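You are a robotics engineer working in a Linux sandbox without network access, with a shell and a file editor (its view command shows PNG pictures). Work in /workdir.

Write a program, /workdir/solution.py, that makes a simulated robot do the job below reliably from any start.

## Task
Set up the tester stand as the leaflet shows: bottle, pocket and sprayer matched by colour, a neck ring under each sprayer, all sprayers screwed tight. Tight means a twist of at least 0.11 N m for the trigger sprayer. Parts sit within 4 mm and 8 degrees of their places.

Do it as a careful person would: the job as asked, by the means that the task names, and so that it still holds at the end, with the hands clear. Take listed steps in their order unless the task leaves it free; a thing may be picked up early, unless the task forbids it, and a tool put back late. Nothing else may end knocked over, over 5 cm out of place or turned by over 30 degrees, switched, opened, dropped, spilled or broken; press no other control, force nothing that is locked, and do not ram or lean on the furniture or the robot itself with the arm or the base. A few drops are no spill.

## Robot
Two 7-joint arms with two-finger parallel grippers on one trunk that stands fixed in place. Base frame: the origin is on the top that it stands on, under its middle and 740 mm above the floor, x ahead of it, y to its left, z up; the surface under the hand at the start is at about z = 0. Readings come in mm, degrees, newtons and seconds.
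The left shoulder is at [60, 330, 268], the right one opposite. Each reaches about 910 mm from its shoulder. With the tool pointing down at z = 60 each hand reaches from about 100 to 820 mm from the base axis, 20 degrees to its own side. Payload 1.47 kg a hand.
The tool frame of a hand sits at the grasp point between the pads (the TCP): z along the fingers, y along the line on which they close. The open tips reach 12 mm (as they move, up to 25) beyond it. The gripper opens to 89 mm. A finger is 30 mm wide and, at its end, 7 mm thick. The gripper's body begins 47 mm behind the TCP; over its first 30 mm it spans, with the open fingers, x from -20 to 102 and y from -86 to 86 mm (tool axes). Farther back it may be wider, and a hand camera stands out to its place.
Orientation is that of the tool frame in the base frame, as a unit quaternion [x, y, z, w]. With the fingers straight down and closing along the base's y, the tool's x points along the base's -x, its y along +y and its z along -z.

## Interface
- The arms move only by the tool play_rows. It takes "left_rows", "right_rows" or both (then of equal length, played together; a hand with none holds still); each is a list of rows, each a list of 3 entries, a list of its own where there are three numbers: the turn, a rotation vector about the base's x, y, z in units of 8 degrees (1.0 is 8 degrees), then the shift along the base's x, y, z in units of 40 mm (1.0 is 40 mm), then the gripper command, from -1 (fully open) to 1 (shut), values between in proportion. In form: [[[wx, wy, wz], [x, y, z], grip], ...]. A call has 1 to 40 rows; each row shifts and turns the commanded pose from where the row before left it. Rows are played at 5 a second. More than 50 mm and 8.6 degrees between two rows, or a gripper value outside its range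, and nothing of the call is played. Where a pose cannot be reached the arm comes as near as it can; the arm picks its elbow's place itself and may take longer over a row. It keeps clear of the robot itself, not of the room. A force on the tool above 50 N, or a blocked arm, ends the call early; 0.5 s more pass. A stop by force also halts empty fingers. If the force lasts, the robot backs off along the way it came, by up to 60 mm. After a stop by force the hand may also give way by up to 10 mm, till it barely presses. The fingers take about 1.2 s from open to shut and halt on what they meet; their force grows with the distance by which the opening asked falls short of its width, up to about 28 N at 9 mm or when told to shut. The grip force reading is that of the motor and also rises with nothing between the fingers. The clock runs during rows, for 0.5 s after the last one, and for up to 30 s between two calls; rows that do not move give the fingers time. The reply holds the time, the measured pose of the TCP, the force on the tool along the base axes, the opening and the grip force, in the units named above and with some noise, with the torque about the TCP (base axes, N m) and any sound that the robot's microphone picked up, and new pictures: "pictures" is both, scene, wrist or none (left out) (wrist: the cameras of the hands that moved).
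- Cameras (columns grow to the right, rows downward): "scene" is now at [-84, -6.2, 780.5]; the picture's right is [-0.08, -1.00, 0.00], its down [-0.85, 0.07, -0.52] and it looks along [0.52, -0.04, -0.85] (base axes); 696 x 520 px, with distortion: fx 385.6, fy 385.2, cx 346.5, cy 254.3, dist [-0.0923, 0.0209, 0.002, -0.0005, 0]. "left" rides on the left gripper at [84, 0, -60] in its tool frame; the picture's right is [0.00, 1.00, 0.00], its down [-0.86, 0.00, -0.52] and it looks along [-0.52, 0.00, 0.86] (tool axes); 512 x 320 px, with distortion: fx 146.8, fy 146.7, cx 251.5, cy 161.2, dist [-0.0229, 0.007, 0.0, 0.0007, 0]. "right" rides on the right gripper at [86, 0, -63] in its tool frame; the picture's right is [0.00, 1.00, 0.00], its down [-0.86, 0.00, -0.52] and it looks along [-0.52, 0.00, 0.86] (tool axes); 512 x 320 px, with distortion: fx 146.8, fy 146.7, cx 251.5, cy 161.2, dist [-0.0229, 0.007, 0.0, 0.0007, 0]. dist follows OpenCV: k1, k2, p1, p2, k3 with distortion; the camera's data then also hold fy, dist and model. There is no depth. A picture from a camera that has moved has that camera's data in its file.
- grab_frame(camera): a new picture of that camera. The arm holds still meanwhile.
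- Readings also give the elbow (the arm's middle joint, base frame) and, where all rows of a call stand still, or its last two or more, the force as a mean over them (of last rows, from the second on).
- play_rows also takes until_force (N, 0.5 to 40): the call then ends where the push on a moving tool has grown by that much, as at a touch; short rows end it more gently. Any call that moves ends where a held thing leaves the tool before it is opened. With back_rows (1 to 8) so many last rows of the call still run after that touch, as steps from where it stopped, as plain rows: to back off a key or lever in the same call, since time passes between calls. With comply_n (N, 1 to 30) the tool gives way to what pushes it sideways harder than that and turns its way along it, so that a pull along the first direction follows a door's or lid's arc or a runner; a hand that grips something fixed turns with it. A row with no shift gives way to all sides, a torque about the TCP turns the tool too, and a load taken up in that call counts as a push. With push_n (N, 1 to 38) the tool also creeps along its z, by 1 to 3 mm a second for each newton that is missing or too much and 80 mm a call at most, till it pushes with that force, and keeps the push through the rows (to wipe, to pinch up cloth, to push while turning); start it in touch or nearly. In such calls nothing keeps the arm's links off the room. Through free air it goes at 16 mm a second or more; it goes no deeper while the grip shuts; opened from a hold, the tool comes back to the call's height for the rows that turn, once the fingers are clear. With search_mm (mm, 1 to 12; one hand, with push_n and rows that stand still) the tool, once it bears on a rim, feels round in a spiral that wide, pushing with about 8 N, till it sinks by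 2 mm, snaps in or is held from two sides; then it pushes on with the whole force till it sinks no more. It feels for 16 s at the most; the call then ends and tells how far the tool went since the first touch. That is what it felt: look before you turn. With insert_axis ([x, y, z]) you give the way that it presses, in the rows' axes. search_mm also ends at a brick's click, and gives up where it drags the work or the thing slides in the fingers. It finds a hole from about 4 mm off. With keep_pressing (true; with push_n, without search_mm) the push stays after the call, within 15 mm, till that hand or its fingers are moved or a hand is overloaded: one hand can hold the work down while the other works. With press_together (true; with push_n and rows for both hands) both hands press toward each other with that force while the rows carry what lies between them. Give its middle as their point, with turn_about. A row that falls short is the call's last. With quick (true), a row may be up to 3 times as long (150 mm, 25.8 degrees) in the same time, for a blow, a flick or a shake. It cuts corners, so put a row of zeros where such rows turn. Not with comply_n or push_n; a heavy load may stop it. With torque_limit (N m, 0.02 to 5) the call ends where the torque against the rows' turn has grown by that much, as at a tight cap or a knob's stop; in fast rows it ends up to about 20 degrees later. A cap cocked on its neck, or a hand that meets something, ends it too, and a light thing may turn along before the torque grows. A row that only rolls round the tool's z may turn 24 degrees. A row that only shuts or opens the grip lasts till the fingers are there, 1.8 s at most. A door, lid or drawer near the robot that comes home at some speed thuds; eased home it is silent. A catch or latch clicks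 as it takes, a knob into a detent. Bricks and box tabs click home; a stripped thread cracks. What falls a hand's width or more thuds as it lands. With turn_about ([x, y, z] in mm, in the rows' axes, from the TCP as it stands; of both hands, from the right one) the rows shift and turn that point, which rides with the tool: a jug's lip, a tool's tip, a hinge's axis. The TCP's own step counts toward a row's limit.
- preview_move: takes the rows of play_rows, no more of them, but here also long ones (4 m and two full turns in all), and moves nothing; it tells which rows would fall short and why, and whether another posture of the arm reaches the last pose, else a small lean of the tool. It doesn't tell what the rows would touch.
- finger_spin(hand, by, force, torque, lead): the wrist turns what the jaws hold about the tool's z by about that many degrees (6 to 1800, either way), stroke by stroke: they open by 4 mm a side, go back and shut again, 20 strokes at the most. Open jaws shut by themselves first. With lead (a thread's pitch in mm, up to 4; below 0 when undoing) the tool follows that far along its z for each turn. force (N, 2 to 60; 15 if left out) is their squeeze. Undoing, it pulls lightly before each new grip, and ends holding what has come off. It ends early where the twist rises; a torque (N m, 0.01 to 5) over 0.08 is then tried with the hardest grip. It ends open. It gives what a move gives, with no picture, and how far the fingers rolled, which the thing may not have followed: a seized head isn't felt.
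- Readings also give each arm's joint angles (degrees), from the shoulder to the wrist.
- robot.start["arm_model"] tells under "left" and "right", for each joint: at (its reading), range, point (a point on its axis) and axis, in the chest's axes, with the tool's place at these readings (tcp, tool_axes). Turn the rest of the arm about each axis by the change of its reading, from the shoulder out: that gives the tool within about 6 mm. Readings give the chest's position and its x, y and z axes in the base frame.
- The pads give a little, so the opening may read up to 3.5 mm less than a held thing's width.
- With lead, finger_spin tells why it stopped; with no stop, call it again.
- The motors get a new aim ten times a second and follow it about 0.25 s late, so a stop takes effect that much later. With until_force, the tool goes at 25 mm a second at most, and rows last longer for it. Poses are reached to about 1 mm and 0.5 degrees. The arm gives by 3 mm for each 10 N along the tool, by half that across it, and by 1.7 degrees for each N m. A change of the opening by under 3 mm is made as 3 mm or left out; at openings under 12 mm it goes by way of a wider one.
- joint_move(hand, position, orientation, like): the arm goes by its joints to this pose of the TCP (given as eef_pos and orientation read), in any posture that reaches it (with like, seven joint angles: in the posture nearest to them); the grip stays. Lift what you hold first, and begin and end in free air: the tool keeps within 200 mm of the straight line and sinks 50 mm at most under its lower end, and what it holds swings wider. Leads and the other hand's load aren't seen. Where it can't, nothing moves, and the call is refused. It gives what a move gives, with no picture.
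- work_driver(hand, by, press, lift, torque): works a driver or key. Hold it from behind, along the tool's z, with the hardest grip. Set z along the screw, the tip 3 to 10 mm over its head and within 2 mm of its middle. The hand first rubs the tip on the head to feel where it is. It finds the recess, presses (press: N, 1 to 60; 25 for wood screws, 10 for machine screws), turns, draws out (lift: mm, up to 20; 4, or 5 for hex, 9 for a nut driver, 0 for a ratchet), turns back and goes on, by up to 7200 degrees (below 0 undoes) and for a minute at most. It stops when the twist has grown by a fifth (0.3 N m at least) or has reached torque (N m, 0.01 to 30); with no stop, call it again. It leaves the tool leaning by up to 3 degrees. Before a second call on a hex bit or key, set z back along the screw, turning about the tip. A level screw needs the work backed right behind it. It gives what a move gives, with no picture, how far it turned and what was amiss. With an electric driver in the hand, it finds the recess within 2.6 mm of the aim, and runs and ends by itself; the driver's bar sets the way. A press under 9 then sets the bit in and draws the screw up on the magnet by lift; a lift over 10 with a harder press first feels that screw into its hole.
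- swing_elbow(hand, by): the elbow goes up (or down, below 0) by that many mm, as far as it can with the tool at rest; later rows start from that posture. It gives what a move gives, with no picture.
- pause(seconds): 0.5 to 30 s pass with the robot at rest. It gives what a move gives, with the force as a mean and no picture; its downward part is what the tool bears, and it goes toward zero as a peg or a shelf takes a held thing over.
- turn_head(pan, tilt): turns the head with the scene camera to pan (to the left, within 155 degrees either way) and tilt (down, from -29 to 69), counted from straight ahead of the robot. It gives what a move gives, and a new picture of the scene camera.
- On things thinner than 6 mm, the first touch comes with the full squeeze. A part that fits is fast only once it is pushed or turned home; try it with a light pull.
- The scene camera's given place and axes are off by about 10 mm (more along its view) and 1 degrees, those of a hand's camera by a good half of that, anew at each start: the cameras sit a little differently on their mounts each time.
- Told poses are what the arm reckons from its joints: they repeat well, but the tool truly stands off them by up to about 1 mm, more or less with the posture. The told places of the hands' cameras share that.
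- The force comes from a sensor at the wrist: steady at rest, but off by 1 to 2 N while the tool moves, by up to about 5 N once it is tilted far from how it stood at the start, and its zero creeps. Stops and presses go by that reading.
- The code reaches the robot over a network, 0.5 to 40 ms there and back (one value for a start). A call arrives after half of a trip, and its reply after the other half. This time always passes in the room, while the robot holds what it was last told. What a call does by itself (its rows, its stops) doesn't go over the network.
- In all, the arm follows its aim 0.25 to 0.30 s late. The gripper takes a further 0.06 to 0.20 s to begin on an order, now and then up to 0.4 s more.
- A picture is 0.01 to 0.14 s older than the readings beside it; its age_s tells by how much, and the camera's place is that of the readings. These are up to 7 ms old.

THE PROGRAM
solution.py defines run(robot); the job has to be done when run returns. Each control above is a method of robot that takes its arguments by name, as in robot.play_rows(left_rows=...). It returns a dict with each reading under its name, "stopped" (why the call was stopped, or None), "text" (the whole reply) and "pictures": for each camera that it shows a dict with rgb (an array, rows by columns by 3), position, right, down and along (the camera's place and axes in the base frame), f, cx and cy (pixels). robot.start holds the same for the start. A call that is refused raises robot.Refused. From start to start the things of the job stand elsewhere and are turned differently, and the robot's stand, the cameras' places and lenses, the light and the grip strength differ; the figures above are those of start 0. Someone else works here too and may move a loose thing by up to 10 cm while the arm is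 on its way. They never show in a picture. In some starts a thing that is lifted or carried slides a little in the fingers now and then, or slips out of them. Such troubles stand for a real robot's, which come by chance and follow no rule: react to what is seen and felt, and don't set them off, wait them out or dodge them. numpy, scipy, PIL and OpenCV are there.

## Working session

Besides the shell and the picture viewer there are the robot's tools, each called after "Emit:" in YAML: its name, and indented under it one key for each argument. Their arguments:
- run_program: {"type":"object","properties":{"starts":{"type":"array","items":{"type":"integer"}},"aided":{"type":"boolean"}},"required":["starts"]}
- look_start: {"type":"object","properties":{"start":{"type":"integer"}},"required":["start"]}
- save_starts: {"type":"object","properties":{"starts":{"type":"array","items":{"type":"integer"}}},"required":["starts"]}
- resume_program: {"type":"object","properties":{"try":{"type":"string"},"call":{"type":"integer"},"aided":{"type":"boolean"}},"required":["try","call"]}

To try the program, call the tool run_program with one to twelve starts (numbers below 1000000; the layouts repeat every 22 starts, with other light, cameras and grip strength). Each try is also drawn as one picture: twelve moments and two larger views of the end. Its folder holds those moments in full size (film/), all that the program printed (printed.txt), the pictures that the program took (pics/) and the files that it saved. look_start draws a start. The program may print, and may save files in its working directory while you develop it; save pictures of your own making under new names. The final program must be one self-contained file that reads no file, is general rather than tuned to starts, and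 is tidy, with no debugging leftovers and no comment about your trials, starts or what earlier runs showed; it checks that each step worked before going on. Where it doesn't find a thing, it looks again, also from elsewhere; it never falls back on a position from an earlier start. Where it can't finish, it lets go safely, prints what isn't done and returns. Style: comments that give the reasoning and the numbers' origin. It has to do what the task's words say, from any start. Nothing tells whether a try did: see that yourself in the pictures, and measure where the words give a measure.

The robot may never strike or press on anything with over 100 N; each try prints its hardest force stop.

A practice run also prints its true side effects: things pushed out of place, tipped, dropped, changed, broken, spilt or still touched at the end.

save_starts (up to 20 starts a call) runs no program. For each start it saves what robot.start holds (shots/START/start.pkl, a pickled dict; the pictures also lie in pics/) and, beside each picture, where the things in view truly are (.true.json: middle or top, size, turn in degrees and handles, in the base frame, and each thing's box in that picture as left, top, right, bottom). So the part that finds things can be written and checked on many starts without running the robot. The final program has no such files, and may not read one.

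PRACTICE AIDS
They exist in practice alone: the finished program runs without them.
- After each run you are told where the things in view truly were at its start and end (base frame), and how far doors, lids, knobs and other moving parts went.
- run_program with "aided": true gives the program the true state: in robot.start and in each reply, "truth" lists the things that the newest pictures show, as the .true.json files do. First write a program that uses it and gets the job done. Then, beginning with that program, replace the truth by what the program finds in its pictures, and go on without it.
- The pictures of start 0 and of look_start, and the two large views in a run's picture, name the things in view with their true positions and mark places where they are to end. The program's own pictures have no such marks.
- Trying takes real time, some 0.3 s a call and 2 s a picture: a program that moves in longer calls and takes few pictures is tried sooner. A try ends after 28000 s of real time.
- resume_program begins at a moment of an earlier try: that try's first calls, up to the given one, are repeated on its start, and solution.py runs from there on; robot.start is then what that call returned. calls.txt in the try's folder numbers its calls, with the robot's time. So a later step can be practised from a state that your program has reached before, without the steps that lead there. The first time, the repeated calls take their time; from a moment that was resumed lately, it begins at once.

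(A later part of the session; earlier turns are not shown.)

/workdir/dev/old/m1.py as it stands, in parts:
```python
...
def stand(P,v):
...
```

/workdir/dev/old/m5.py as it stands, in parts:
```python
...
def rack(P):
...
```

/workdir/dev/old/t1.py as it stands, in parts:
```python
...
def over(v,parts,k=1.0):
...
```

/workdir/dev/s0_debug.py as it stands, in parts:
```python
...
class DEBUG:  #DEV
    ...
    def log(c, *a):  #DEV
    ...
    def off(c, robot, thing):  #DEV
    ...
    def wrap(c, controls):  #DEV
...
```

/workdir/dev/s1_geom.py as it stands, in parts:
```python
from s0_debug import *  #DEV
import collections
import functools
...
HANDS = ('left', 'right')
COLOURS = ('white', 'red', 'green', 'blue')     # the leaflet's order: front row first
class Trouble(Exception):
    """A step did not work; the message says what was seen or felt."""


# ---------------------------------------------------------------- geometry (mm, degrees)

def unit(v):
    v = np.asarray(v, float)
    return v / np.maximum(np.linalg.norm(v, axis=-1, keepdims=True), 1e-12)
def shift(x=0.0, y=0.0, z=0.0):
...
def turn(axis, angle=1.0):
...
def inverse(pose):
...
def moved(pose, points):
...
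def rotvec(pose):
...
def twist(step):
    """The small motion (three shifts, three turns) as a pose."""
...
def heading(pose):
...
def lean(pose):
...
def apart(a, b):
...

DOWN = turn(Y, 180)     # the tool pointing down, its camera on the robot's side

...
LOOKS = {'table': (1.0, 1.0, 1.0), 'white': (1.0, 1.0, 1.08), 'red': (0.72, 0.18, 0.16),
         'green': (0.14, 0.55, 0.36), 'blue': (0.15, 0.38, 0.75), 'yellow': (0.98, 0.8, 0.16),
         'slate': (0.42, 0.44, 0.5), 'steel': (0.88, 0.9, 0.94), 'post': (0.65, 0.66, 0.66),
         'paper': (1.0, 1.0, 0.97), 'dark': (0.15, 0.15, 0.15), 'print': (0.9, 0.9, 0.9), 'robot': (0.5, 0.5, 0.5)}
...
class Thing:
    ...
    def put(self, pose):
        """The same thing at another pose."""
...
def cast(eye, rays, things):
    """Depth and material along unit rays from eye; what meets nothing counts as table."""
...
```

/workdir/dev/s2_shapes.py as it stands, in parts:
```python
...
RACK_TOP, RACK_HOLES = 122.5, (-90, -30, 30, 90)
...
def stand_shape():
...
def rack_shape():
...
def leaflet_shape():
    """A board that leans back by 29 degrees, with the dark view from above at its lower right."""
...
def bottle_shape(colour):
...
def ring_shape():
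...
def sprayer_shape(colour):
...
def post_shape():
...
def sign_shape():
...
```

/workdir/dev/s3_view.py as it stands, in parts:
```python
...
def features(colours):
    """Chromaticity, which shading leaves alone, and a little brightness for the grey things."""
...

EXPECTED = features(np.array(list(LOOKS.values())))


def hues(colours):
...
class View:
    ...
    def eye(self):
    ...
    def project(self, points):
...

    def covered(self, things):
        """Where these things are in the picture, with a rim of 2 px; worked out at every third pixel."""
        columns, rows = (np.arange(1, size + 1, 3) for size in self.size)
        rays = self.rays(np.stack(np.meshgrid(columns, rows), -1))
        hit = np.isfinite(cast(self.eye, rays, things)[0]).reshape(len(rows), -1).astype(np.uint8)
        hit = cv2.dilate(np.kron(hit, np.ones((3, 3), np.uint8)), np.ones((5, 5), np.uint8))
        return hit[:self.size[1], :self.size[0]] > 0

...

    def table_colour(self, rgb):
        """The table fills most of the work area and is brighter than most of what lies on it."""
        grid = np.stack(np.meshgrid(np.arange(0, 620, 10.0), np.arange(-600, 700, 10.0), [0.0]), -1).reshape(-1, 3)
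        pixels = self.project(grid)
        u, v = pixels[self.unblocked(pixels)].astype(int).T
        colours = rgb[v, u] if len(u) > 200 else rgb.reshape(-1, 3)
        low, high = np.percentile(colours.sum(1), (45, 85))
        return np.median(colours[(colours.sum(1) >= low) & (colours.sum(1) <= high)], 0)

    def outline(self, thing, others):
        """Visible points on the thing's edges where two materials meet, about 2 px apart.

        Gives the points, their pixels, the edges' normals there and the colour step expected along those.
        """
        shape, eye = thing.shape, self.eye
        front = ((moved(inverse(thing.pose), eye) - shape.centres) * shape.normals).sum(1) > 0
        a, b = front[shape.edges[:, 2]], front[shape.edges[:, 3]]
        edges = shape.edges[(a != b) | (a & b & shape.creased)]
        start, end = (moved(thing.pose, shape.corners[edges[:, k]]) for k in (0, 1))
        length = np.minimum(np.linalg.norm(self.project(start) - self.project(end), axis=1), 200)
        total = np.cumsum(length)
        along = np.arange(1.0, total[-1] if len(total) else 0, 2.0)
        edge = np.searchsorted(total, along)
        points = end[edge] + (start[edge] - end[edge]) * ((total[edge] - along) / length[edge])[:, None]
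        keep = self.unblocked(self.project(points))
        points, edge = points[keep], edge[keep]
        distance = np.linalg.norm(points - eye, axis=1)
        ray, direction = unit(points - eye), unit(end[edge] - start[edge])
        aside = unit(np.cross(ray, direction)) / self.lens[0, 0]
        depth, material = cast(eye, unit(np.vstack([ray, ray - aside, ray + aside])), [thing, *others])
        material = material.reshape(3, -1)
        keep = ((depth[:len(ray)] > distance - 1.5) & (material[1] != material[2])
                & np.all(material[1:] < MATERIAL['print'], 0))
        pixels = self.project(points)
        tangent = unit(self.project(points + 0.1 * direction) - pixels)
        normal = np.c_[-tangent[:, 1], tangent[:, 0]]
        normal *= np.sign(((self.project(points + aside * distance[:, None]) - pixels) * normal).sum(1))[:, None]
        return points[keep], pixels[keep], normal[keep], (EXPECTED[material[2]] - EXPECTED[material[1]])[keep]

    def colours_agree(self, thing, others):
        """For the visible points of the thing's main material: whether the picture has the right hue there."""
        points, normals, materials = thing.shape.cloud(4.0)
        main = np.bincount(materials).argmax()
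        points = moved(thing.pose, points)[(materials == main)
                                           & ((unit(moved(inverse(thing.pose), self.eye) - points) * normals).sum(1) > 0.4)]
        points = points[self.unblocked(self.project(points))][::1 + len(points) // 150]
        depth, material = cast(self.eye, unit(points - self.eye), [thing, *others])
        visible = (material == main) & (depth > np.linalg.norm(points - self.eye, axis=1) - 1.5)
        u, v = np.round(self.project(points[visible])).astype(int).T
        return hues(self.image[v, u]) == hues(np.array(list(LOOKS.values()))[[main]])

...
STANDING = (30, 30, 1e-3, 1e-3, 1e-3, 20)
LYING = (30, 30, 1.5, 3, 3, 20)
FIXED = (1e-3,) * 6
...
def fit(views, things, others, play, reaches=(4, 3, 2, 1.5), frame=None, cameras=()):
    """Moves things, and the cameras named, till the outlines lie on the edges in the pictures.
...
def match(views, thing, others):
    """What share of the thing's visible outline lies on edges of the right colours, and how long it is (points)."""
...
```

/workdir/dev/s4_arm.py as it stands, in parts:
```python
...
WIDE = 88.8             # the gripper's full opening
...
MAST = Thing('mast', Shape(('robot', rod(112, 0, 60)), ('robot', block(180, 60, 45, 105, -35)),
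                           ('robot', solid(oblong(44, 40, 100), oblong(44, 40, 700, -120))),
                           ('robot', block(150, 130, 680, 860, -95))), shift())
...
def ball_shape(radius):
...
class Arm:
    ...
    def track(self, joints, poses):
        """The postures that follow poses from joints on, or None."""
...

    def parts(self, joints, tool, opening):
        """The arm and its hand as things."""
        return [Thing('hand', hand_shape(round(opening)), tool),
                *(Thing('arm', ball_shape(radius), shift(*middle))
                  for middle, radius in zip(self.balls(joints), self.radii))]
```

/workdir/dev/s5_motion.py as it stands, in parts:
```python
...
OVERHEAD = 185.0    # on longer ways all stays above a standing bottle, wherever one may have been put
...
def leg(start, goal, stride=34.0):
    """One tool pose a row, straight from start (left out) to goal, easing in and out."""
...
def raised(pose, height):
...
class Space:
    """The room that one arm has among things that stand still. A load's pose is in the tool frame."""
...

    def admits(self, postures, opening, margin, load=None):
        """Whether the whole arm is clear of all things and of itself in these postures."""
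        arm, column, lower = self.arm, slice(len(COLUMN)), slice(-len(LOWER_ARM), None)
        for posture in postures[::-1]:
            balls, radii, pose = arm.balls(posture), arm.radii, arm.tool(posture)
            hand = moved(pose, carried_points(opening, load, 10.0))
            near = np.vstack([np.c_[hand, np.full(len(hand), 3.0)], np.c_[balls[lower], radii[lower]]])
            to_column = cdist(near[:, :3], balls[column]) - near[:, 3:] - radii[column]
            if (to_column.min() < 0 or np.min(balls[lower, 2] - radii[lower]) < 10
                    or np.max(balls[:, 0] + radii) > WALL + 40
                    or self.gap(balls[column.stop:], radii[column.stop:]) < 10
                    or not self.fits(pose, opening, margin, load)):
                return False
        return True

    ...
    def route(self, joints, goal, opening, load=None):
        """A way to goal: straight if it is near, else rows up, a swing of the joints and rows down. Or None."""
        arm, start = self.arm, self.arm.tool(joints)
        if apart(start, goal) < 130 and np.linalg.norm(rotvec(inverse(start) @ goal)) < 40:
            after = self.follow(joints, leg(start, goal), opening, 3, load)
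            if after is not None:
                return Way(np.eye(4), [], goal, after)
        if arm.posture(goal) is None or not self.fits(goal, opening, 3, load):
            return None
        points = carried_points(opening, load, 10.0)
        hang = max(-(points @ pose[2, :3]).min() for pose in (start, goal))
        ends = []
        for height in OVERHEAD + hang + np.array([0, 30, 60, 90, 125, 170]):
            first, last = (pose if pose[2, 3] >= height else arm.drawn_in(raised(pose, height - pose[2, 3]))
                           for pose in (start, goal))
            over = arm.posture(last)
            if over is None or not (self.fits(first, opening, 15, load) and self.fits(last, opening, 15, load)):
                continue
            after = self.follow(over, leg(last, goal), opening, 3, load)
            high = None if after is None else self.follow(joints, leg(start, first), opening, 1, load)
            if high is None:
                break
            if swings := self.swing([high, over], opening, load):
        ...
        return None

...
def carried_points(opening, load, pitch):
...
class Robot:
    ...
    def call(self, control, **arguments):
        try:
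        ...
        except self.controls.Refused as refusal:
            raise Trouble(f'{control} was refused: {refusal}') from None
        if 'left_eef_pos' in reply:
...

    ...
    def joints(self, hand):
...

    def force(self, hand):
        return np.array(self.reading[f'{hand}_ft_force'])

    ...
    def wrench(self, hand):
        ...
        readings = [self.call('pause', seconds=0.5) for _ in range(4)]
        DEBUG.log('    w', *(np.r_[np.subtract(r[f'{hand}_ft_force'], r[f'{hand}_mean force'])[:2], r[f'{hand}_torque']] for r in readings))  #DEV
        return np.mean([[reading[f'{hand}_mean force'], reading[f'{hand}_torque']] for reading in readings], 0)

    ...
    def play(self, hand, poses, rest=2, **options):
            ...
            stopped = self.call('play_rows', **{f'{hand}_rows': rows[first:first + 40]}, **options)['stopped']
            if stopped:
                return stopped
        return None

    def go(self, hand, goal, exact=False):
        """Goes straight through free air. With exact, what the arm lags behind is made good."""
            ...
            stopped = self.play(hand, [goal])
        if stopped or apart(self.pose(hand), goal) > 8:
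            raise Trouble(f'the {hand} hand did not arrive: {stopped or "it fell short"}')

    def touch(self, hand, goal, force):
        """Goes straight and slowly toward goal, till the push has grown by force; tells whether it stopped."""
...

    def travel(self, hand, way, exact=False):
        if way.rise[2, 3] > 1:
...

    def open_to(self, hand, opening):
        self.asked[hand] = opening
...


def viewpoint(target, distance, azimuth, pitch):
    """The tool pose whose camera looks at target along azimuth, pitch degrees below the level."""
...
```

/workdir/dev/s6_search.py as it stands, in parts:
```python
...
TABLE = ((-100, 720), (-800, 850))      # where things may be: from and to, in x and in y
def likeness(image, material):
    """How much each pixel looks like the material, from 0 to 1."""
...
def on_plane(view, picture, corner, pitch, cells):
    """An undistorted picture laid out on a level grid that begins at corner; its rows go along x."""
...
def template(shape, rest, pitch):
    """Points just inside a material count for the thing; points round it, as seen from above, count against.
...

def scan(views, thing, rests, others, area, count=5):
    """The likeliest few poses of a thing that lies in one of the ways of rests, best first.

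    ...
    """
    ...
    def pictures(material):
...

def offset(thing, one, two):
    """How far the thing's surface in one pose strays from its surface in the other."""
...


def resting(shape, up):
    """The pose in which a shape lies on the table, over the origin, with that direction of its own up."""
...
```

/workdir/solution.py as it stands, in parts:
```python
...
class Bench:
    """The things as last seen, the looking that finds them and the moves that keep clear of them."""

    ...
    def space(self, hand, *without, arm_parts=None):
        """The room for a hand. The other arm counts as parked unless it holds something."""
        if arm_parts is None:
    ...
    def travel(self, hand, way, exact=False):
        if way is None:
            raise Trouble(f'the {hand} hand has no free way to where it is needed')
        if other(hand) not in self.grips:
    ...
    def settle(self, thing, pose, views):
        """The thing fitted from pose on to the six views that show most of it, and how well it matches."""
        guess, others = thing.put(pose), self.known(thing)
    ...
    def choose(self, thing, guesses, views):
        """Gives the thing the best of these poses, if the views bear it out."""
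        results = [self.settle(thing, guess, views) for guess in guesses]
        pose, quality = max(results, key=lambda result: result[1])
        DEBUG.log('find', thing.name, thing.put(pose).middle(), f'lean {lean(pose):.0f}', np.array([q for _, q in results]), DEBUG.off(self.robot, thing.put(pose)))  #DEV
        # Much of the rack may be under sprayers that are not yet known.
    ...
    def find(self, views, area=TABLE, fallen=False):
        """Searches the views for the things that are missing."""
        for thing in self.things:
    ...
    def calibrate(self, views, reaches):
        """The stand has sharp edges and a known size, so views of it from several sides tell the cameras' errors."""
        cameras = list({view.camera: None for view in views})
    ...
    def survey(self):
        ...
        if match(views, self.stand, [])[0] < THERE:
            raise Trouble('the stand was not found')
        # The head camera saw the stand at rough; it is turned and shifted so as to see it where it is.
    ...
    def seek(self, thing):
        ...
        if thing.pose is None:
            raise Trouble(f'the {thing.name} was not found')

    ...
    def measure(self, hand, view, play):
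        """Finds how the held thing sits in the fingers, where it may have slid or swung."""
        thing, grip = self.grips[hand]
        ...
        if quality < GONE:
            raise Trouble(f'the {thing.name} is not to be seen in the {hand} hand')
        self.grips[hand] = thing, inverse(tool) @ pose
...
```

View /tmp/a.png

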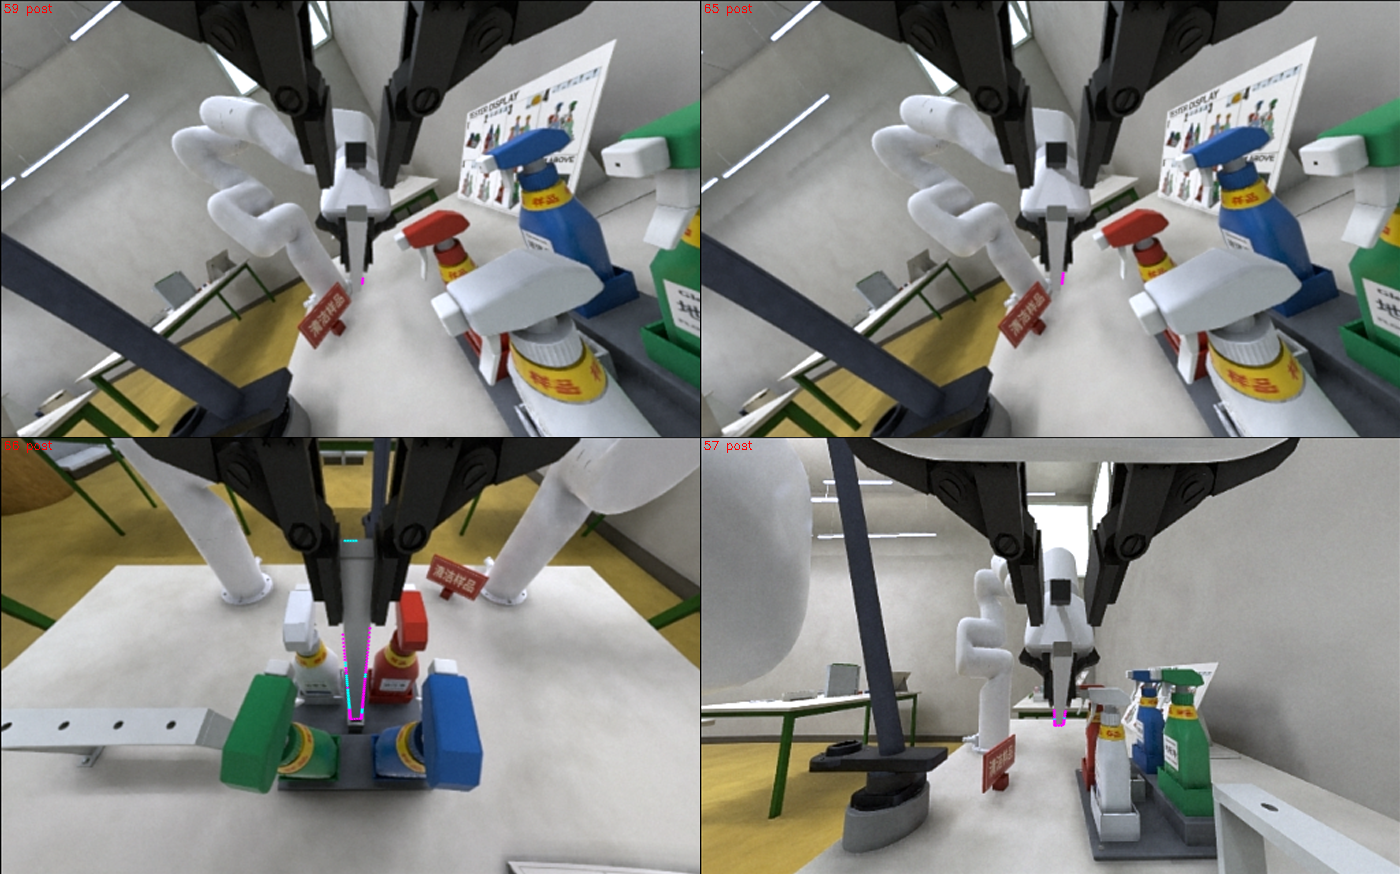

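```bash
cd /workdir/dev; export OMP_NUM_THREADS=1; mkdir -p old/v2; cp s*.py old/v2/; python - <<'E'
def sub(f,*pairs):
    s=open(f).read()
    for a,b in pairs:
        assert s.count(a)==1,(f,a,s.count(a))
        s=s.replace(a,b)
    open(f,'w').write(s)
def between(f,a,b,new):
    s=open(f).read(); i=s.index(a); j=s.index(b,i) if b else len(s)
    open(f,'w').write(s[:i]+new+s[j:])

sub('s1_geom.py',('''felt."""

''','''felt."""


class Balked(Trouble):
    """The robot would not go all the way, as it keeps clear of itself; nothing was touched."""

'''),('''DOWN = turn''','''def angle_between(a, b):
    return float(np.linalg.norm(rotvec(inverse(a) @ b)))


DOWN = turn'''))

between('s3_view.py','    def covered(self','    def table_colour','''    def depths(self, things):
        """How far off these things are at each pixel, with a rim of 2 px; worked out at every third pixel."""
        columns, rows = (np.arange(1, size + 1, 3) for size in self.size)
        rays = self.rays(np.stack(np.meshgrid(columns, rows), -1))
        depth = np.minimum(cast(self.eye, rays, things)[0], FAR).reshape(len(rows), -1)
        depth = cv2.erode(np.kron(depth, np.ones((3, 3))), np.ones((5, 5), np.uint8))
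        return depth[:self.size[1], :self.size[0]]

    def robot_depths(self):
        """Worked out anew when the camera has been corrected by much."""
        if self.masked_at is None or np.abs(self.camera.error - self.masked_at).max() > 0.7:
            self.masked_at, self.mask = self.camera.error, self.depths(self.robot_parts)
        return self.mask

    def unblocked(self, points, border=4):
        """Which points lie in the picture, and not behind the robot or right beside it."""
        pixels = self.project(points)
        u, v = np.clip(np.round(pixels), 0, self.size - 1).astype(int).T
        return (np.all((pixels >= border) & (pixels <= self.size - 1 - border), 1)
                & (self.robot_depths()[v, u] > np.linalg.norm(points - self.eye, axis=1) + 20))

''')
sub('s3_view.py',('''        pixels = self.project(grid)
        u, v = pixels[self.unblocked(pixels)].astype(int).T
''','''        u, v = self.project(grid[self.unblocked(grid)]).astype(int).T
'''),('keep = self.unblocked(self.project(points))','keep = self.unblocked(points)'),
('points[self.unblocked(self.project(points))]','points[self.unblocked(points)]'),
('EXPECTED = features(np.array(list(LOOKS.values())))\n','EXPECTED = features(np.array(list(LOOKS.values())))\nFAR = 1e4\n'))

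sub('s4_arm.py',('''    def parts(self, joints, tool, opening):
        """The arm and its hand as things."""''','''    def parts(self, joints, tool, opening, swell=0):
        """The arm, thicker by swell all round, and its hand as things."""'''),("ball_shape(radius), shift(*middle))","ball_shape(radius + swell), shift(*middle))"))

sub('s5_motion.py',("np.linalg.norm(rotvec(inverse(start) @ goal)) < 40","angle_between(start, goal) < 40"),
('''    def admits(self''','''    def crowding(self, poses, opening, margin, load=None):
        """A measure of how far, and with how much of them, the hand and its load come within margin of things."""
        points = np.vstack([moved(pose, carried_points(opening, load, 4.0)) for pose in poses])
        return np.sum(np.maximum(margin - self.tree.query(points, distance_upper_bound=margin)[0], 0) ** 2)

    def admits(self'''),
("raise Trouble(f'{control} was refused","raise Balked(f'{control} was refused"),
('''    def force(self, hand):''','''    def holds(self, hand):
        """Whether something keeps the fingers from the opening asked."""
        return self.opening(hand) > self.asked[hand] + 1.5

    def force(self, hand):'''),
('''        DEBUG.log('    w', *(np.r_[np.subtract(r[f'{hand}_ft_force'], r[f'{hand}_mean force'])[:2], r[f'{hand}_torque']] for r in readings))  #DEV
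''',''),
('''        if stopped or apart(self.pose(hand), goal) > 8:
            raise Trouble(f'the {hand} hand did not arrive: {stopped or "it fell short"}')
''','''        if stopped:
            raise Trouble(f'the {hand} hand was {stopped}')
        if apart(self.pose(hand), goal) > 8:
            raise Balked(f'the {hand} hand fell short')
'''))
between('s5_motion.py','    def travel(self','    def open_to','''    def travel(self, hand, way):
        if way.rise[2, 3] > 1:
            self.go(hand, way.rise @ self.pose(hand))
        for posture in way.swings:
            pose = self.arms[hand].tool(posture)
            stopped = self.call('joint_move', hand=hand, position=pose[:3, 3].tolist(), like=posture.tolist(),
                                orientation=Rotation.from_matrix(pose[:3, :3]).as_quat().tolist())['stopped']
            if stopped:
                raise Trouble(f'the {hand} arm was stopped: {stopped}')
        if apart(self.pose(hand), way.goal) > 3 or not way.swings:
            self.go(hand, way.goal)

''')

between('s6_search.py','def scan(','def offset(','''def scan(views, thing, rests, others, area, count=5, highest=0):
    """The likeliest few poses, best first, of a thing that lies in one of the ways of rests, up to highest over the table.

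    The colour of each point over the table is averaged over all views in which neither the robot nor
    another known thing covers it. The thing's template is then slid and turned through that volume.
    """
    radius = thing.shape.radius
    pitch = 8.0 if radius > (40 if highest else 140) else 4.0
    cell, rim, (low, high) = np.array([1, 1, 2]) * pitch, math.ceil(radius / pitch) + 5, np.transpose(area)
    nx, ny, nz = np.ceil(np.r_[high - low, highest] / cell).astype(int) + 1
    free = [np.minimum(view.depths(others), view.robot_depths()) == FAR for view in views]
    rests = [(resting(thing.shape, up), period) for up, period in rests]
    top = max(moved(rest, thing.shape.corners)[:, 2].max() for rest, _ in rests) + highest

    @functools.cache
    def volume(material):
        heights, total = np.arange(0.5, top / cell[2] + 2) * cell[2], 0
        for view, mask in zip(views, free):
            picture = np.dstack([likeness(view.image, material) * mask, mask]).astype(np.float32)
            picture = cv2.undistort(picture, view.lens, view.distortion)
            total += np.array([on_plane(view, picture, np.r_[low - rim * pitch, height], pitch,
                                        (nx + 2 * rim, ny + 2 * rim)) for height in heights])
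        return total[..., 0] / (total[..., 1] + 0.3)

    found = []
    for rest, period in rests:
        groups = template(thing.shape, rest, pitch)
        for yaw in np.arange(0, period, min(math.degrees(2 * pitch / radius), 15 if highest else 10)):
            score = 0
            for material, points, weight in groups:
                points, likely = moved(turn(Z, yaw), points) / cell, volume(material)
                cells = np.c_[np.round(points[:, :2]) + rim, np.maximum(points[:, 2], 0)].astype(int).tolist()
                score += weight * sum(likely[k:k + nz, i:i + nx, j:j + ny] for i, j, k in cells)
            k, i, j = np.unravel_index(score.argmax(), score.shape)
            found.append((score.max(), shift(*np.r_[low, 0] + cell * (i, j, k)) @ turn(Z, yaw) @ rest))
    distinct = []
    for _, pose in sorted(found, key=lambda entry: -entry[0]):
        if len(distinct) < count and all(offset(thing, pose, other) > 10 for other in distinct):
            distinct.append(pose)
    return distinct


''')
E
cat > s7_bench.py <<'E'
from s6_search import *  #DEV

# ---------------------------------------------------------------- what the robot knows of the table

# The turns after which each kind looks and fits as before.
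HALF_TURNS = [turn(Z, yaw) for yaw in (0, 180)]
ALIKE = {'bottle': HALF_TURNS, 'sign': HALF_TURNS, 'ring': [turn(Z, yaw) for yaw in range(0, 360, 15)],
         'post': [turn(Z, yaw) @ turn(X, flip) for yaw in range(0, 360, 90) for flip in (0, 180)],
         'sprayer': [np.eye(4)]}
# How each kind can lie, the handiest way first: which direction of its own is up, and after how much
# yaw it looks the same again.
USUAL_RESTS = {'stand': [(Z, 360)], 'leaflet': [(Z, 360)], 'rack': [(Z, 180)], 'bottle': [(Z, 180)],
               'ring': [(Z, 1)], 'sprayer': [((0, 1, -0.04), 360), ((0, -1, -0.04), 360)],
               'post': [(X, 180)], 'sign': [(Z, 180)]}
ODD_RESTS = {'bottle': [(X, 360), (Y, 360)], 'ring': [((1, 0, 0.17), 360), (-Z, 1)], 'post': [(Z, 90)],
             'sign': [((1, 0, -0.16), 360)]}
# What has fallen onto something else may lie any way up: 160 directions, spread by the golden angle.
ANY_REST = [(moved(turn(Z, 137.5 * k), (math.sqrt(1 - z * z), 0, z)), 360)
            for k, z in enumerate(np.linspace(-0.995, 0.995, 160))]
# A thing that is there has over half of its outline on edges; a wrong guess has up to about 0.4.
THERE, GONE = 0.45, 0.3
# The pads fix a held thing along their closing line; it can slide across them and swing between them.
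IN_HAND, ACROSS_HAND = (1, 0.3, 1, 0.3, 1, 0.5), (2, 0.7, 2, 3, 3, 2)
SLIDES = [np.zeros(6)] + [np.eye(6)[axis] * amount for axis, amounts in (
    (2, (3, 6, 9, 13)), (4, (4, -4, 9, -9, 15, -15, 24, -24)), (0, (4, -4, 8, -8))) for amount in amounts]
# High views for the left hand, mirrored for the right: the spot from the stand's middle, azimuth and pitch.
SURVEY = (((0, 330), -90, 80), ((-40, 200), 180, 80), ((-20, 330), 90, 75), ((0, 0), 90, 70), ((0, 0), -90, 70))
ALL_OVER = [np.array([330.0, y, 0]) for y in (0, -300, 300, -560, 600)]
GUARD = 20      # the robot's own guard keeps its arms about this much farther apart than their balls need


def other(hand):
    return HANDS[1 - HANDS.index(hand)]


def rests_of(thing):
    return USUAL_RESTS[thing.kind] + ODD_RESTS.get(thing.kind, [])


def play_of(thing):
    square = abs(wrap(lean(thing.pose), 90 if thing.kind == 'post' else 360)) < 0.01
    return STANDING if square else LYING


def around(point, reach):
    middle = np.clip(point[:2], *np.transpose(TABLE))
    return tuple((max(low, value - reach), min(high, value + reach)) for value, (low, high) in zip(middle, TABLE))


class Bench:
    """The things as last seen, the looking that finds them and the moves that keep clear of them."""

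    def __init__(self, robot):
        self.robot = robot
        self.stand, self.rack = Thing('stand', stand_shape()), Thing('rack', rack_shape())
        self.leaflet = Thing('leaflet', leaflet_shape())
        self.bottles = {colour: Thing('bottle', bottle_shape(colour), colour=colour) for colour in COLOURS}
        self.sprayers = {colour: Thing('sprayer', sprayer_shape(colour), colour=colour) for colour in COLOURS}
        self.rings = [Thing('ring', ring_shape()) for _ in COLOURS]
        self.post, self.sign = Thing('post', post_shape()), Thing('sign', sign_shape())
        # In the order of the search: what is found is masked, so the large and the coloured come first.
        self.things = [self.stand, self.leaflet, self.rack, *reversed(self.bottles.values()), *self.rings,
                       self.post, *reversed(self.sprayers.values()), self.sign]
        self.fixed = {self.stand, self.rack, self.leaflet}      # with what has been put in its place
        self.grips = {}         # for each hand that holds something: the thing and its pose in the tool frame
        self.last_seen = {}     # the pose of each thing when it went missing
        self.bound_for = {}     # the pose to which each thing was being carried
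        self.random = np.random.default_rng(0)
        DEBUG.bench = self  #DEV

    def known(self, *without):
        for hand, (thing, grip) in self.grips.items():
            thing.pose = self.robot.pose(hand) @ grip
        return [thing for thing in self.things if thing.pose is not None and thing not in without]

    def forget(self, thing):
        self.last_seen[thing], thing.pose = thing.pose, None
        self.fixed.discard(thing)

    def hands_for(self, point):
        return sorted(HANDS, key=lambda hand: np.linalg.norm(self.robot.arms[hand].foot - point))

    def rack_holes(self):
        """The poses in which a sprayer can hang in the rack."""
        return [] if self.rack.pose is None else [self.rack.pose @ shift(0, y, RACK_TOP) @ half
                                                  for y in RACK_HOLES for half in HALF_TURNS]

    # ------------------------------------------------------------ moving

    def load(self, hand):
        return self.grips[hand][0].put(self.grips[hand][1]) if hand in self.grips else None

    def parked_parts(self, hand):
        arm = self.robot.arms[hand]
        return [MAST, *arm.parts(arm.parked, arm.tool(arm.parked), WIDE, GUARD)]

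    def space(self, hand, *without, arm_parts=None):
        """The room for a hand. The other arm counts as parked unless it holds something."""
        if arm_parts is None:
            arm_parts = self.robot.parts(other(hand)) if other(hand) in self.grips else self.parked_parts(other(hand))
        return Space(self.robot.arms[hand], self.known(*without, *self.grips.get(hand, ())[:1]) + arm_parts)

    def route(self, hand, goal, space):
        return space.route(self.robot.joints(hand), goal, self.robot.opening(hand), self.load(hand))

    def back_off(self, hand):
        """Moves the hand some 70 mm, by touch, in the direction in which it has most room."""
        robot, space = self.robot, self.space(hand, arm_parts=self.robot.parts(other(hand)))
        start, opening, load, options = robot.pose(hand), robot.opening(hand), self.load(hand), []
        # Some of the directions are drawn by lot, so that a way that was refused is not planned again.
        for direction in [Z, -start[:3, 2], *unit(self.random.normal(size=(12, 3)) + Z)]:
            poses = leg(start, shift(*70 * direction) @ start, 12)
            postures = space.arm.track(robot.joints(hand), poses)
            if postures and direction[2] > -0.1:
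                options.append((100 * space.crowding(poses, opening, 5, load) + space.crowding(poses[-1:], opening, 40, load)
                                + 1e3 * (not space.admits(postures[-1:], opening, 3, load)) + self.random.random(), poses[-1]))
        if options:
            DEBUG.log('  back off', hand, (min(options, key=lambda option: option[0])[1] - start)[:3, 3], min(option[0] for option in options))  #DEV
            robot.touch(hand, min(options, key=lambda option: option[0])[1], 8)

    def move(self, hand, goal, space):
        """Goes to goal. Where there is no way, or the robot balks, it backs off and plans anew."""
        for _ in range(4):
            try:
                if way := self.route(hand, goal, space):
                    return self.robot.travel(hand, way)
                DEBUG.log('  no way', hand, goal[:3, 3])  #DEV
            except Balked:
                DEBUG.log('  balked', hand, _sys.exc_info()[1])  #DEV
                pass
            self.back_off(hand)
        raise Trouble(f'the {hand} hand has no free way to where it is needed')

    def park(self, hand):
        aside = self.robot.arms[hand].tool(self.robot.arms[hand].parked)
        if apart(self.robot.pose(hand), aside) > 20:
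            self.move(hand, aside, self.space(hand, arm_parts=self.robot.parts(other(hand))))

    def travel(self, hand, goal):
        if other(hand) not in self.grips:
            self.park(other(hand))
        self.move(hand, goal, self.space(hand))

    def view_from(self, hand, spot, distance, azimuth, pitch, floor=OVERHEAD):
        """A list of one picture from about there, with all of the hand above floor; empty if it cannot get there."""
        space, inward = self.space(hand), unit((self.robot.arms[hand].foot - spot) * (1, 1, 0))
        for nearer, swung in ((0, 0), (0, 25), (0, -25), (70, 0), (-70, 0), (140, 0), (140, 30), (140, -30)):
            pose = viewpoint(spot + nearer * inward, distance, azimuth + swung, pitch)
            pose = raised(pose, max(floor - moved(pose, carried_points(WIDE, None, 10.0))[:, 2].min(), 0))
            if self.route(hand, pose, space):
                with contextlib.suppress(Trouble):
                    self.travel(hand, pose)
                    return [self.robot.view(hand)]
        return []

    # ------------------------------------------------------------ finding

    def settle(self, thing, pose, views, reaches=(5, 4, 3, 2, 1.5)):
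        """The thing fitted from pose on to the six views that show most of it, and how well it matches."""
        guess, others = thing.put(pose), self.known(thing)
        views = sorted(views, key=lambda view: -len(view.outline(guess, others)[0]))[:6]
        fit(views, [guess], others, play_of(guess), reaches)
        # Two things cannot be in one place.
        shared = np.mean(Space(None, others + [MAST]).tree.query(guess.points(), distance_upper_bound=2)[0] < 2)
        return guess.pose, match(views, guess, others)[0] * (shared < 0.15 or pose is self.bound_for.get(thing))

    def choose(self, thing, guesses, views, *reaches):
        """Gives the thing the best of these poses, if the views bear it out."""
        results = [self.settle(thing, guess, views, *reaches) for guess in guesses]
        pose, quality = max(results, key=lambda result: result[1])
        DEBUG.log('find', thing.name, thing.put(pose).middle(), f'lean {lean(pose):.0f}', np.array([q for _, q in results]), DEBUG.off(self.robot, thing.put(pose)))  #DEV
        # Much of the rack may be under sprayers that are not yet known.
        thing.pose = pose if quality > (GONE if thing is self.rack else THERE) else None

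    def find(self, views, area=TABLE, fallen=False):
        """Searches the views for the things that are missing."""
        for thing in self.things:
            if thing is self.sprayers[COLOURS[-1]] and self.rack.pose is not None:
                for sprayer in reversed(self.sprayers.values()):
                    if sprayer.pose is None:
                        self.choose(sprayer, self.rack_holes(), views)
            if thing.pose is None:
                # The scan tells the leaflet's yaw poorly, so more of its guesses are tried.
                guesses = scan(views, thing, rests_of(thing) if fallen else USUAL_RESTS[thing.kind], self.known(), area,
                               24 if thing is self.leaflet else 10 if fallen else 5)
                self.choose(thing, guesses + [poses[thing] for poses in (self.last_seen, self.bound_for) if thing in poses], views)

    def calibrate(self, views, reaches):
        """The stand has sharp edges and a known size, so views of it from several sides tell the cameras' errors."""
        cameras = list({view.camera: None for view in views})
        fit(views, [self.stand], self.known(self.stand), STANDING, reaches, cameras=cameras)

    def find_stand(self, first_guess):
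        """Looks from both hands at first_guess and, if need be, all over the table; gives the pictures."""
        for spot in [first_guess, *ALL_OVER[:3]]:
            views = [view for hand, side in zip(HANDS, (1, -1)) for (x, y), azimuth, pitch in SURVEY
                     for view in self.view_from(hand, spot + (x, y * side, 0), 430, azimuth * side, pitch, 320)]
            for guess in scan(views, self.stand, USUAL_RESTS['stand'], [], TABLE, 3) if views else ():
                self.stand.pose = guess
                self.calibrate(views, (10, 8, 6, 4, 3, 2, 1.5))
                if match(views, self.stand, [])[0] > THERE:
                    return views
                self.stand.pose = None
                for view in views:
                    view.camera.error = np.eye(4)
        raise Trouble('the stand was not found')

    def survey(self):
        """Looks the table over from above, corrects the cameras and finds the things."""
        robot = self.robot
        for hand in HANDS:      # over the leaflet, 265 mm tall, which has not been found yet
            robot.asked[hand] = WIDE
            robot.go(hand, raised(robot.pose(hand), max(380 - robot.pose(hand)[2, 3], 0)))
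        for hand in HANDS:
            self.park(hand)
        scene = robot.view('scene')
        rough = scan([scene], self.stand, USUAL_RESTS['stand'], [], TABLE, 1)[0]
        views = self.find_stand(rough[:3, 3])
        if offset(self.stand, rough, self.stand.pose) < 60:
            # The head camera saw the stand at rough; it is turned and shifted so as to see it where it is.
            scene.camera.error = inverse(scene.told) @ self.stand.pose @ inverse(rough) @ scene.told
            fit([scene], [self.stand], [], FIXED, (8, 6, 4, 3, 2, 1.5), cameras=[scene.camera])
        self.find(views + [scene])
        # Only near views tell a camera's shift from its tilt.
        for hand in reversed(HANDS):
            for azimuth, pitch in ((180, 60), (0, 75)):
                views += self.view_from(hand, self.stand.pose[:3, 3], 230, azimuth, pitch,
                                        90 if len(self.known()) == len(self.things) else OVERHEAD)
        self.calibrate(views, (4, 3, 2, 1.5))
        fit([scene], [self.stand], [], FIXED, cameras=[scene.camera])
        for thing in self.known(self.stand):
            thing.pose = self.settle(thing, thing.pose, views + [scene])[0]
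        DEBUG.log('stand', self.stand.pose[:3, 3], heading(self.stand.pose), *[np.r_[c.error[:3, 3], rotvec(c.error) * 10] for c in robot.cameras.values()])  #DEV
        for thing in self.things:       # what is not known might be knocked over
            with contextlib.suppress(Trouble):
                self.seek(thing)

    def seek(self, thing):
        """Looks for a thing from three sides if it is missing: where it last was, at the rack, then all over."""
        spots = [thing.put(self.last_seen[thing]).middle()] if thing in self.last_seen else []
        spots += [self.rack.middle()] if self.rack.pose is not None and thing.kind == 'sprayer' else []
        for spot in spots + ALL_OVER:
            if thing.pose is not None:
                return
            DEBUG.tag = 'seek'  #DEV
            spot = np.r_[np.clip(spot[0], 150, 560), spot[1], 20]
            hand = self.hands_for(spot)[0]
            self.robot.open_to(hand, WIDE)
            floor = 320 if self.leaflet.pose is None else OVERHEAD
            views = [view for azimuth in (70, 180, -70) for view in self.view_from(hand, spot, 320, azimuth, 60, floor)]
            if views:
                self.refresh(views)     # its fall may have moved others
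                self.find(views, around(spot, 350), fallen=True)
            if views and thing.pose is None and thing in self.last_seen:
                guesses = scan(views, thing, ANY_REST, self.known(), around(spot, 170), 30, 200)
                self.choose(thing, guesses, views, (10, 8, 6, 5, 4, 3, 2, 1.5))
        if thing.pose is None:
            raise Trouble(f'the {thing.name} was not found')

    def refresh(self, views, target=None):
        """Checks the loose things in new pictures and corrects target; tells whether all were where they had been."""
        lost = []
        for thing in self.known(*self.fixed, *(held for held, _ in self.grips.values())):
            seen, others = thing.put(thing.pose), self.known(thing)
            if thing is target or match(views, thing, others)[1] > 80:
                # From one side, a bottle's outline says little about its yaw.
                play = (5, 5, 0.7, 1.5, 1.5, 0.4 if thing.kind == 'bottle' else 5)
                fit(views, [seen], others, np.minimum(play_of(thing), play), (5, 4, 3, 2, 1.5))
                quality = match(views, seen, others)[0]
                DEBUG.log('  see', thing.name, seen.middle() - thing.middle(), quality, DEBUG.off(self.robot, seen)) if thing is target or quality < 0.4 else 0  #DEV
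                if quality < (THERE if thing is target else GONE):
                    lost.append(thing)
                elif thing is target:
                    thing.pose = seen.pose
        for thing in lost:
            self.forget(thing)
        return not lost

    def measure(self, hand, view, play):
        """Finds how the held thing sits in the fingers, where it may have slid or swung."""
        thing, grip = self.grips[hand]
        tool, others, results = self.robot.pose(hand), self.known(thing), []
        for slide in SLIDES:
            seen = thing.put(tool @ twist(slide) @ grip)
            fit([view], [seen], others, play, (3, 2, 1.5, 1.5), frame=tool @ shift(z=10))
            # Its weight draws it out along the fingers; any other slide has to be much plainer to be believed.
            doubt = 0.02 if slide[2] else 0.14 * any(slide)
            results.append((match([view], seen, others)[0] - doubt, seen.pose))
            if results[-1][0] > 0.58:
                break
        quality, pose = max(results, key=lambda result: result[0])
        DEBUG.log('  held', thing.name, (inverse(tool) @ pose)[:3, 3] - grip[:3, 3], rotvec(inverse(tool) @ pose @ inverse(grip)), quality, len(results), DEBUG.off(self.robot, thing), DEBUG.off(self.robot, thing.put(pose)))  #DEV
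        if quality < GONE or not self.robot.holds(hand):
            raise Trouble(f'the {thing.name} is not to be seen in the {hand} hand')
        self.grips[hand] = thing, inverse(tool) @ pose
E
sed -i 's/^import collections$/import collections\nimport contextlib/' s1_geom.py; sed -i '1s/.*/import pickle as _pickle, time as _time, sys as _sys  #DEV/' s0_debug.py; sed -i 's/^from s0_debug import \*  #DEV/from s0_debug import *  #DEV/' s1_geom.py; grep -E '^\[ *(34|35) ' ../runs/017_start1/log.txt | sed -e 's/  */ /g' | cut -c1-170
```

```text
[ 34 422s] see ring [ 0.79 0.66 -0. ] 0.71 off [-0.6 0.5 0. ]
[ 34 422s] see blue sprayer [ 0.21 -0.55 0.07] 0.26 off [-1. 7.6 -0.1]
[ 34 422s] find blue sprayer [ 420.5 -375.8 95.5] lean 0 [0. 0. 0.08 0. 0. 0. 0. 0. ] off [66.5 2.2 77.5]
[ 34 423s] find blue sprayer [ 353. -377.4 17.7] lean 94 [0.74 0.56 0.7 0.14 0.09] off [-1. 0.6 -0.3]
[ 34 424s] pick ring right [ 271.4 -378.3 30. ] tilt 15 61.50 1.00
[ 35 427s] see ring [-0.1 0.27 -0. ] 0.75 off [-0.7 0.7 0. ]
[ 35 433s] gripped ring 37.10 [-0.7 0.9 0.1] [ 0.04 0.15 -0.41]
```

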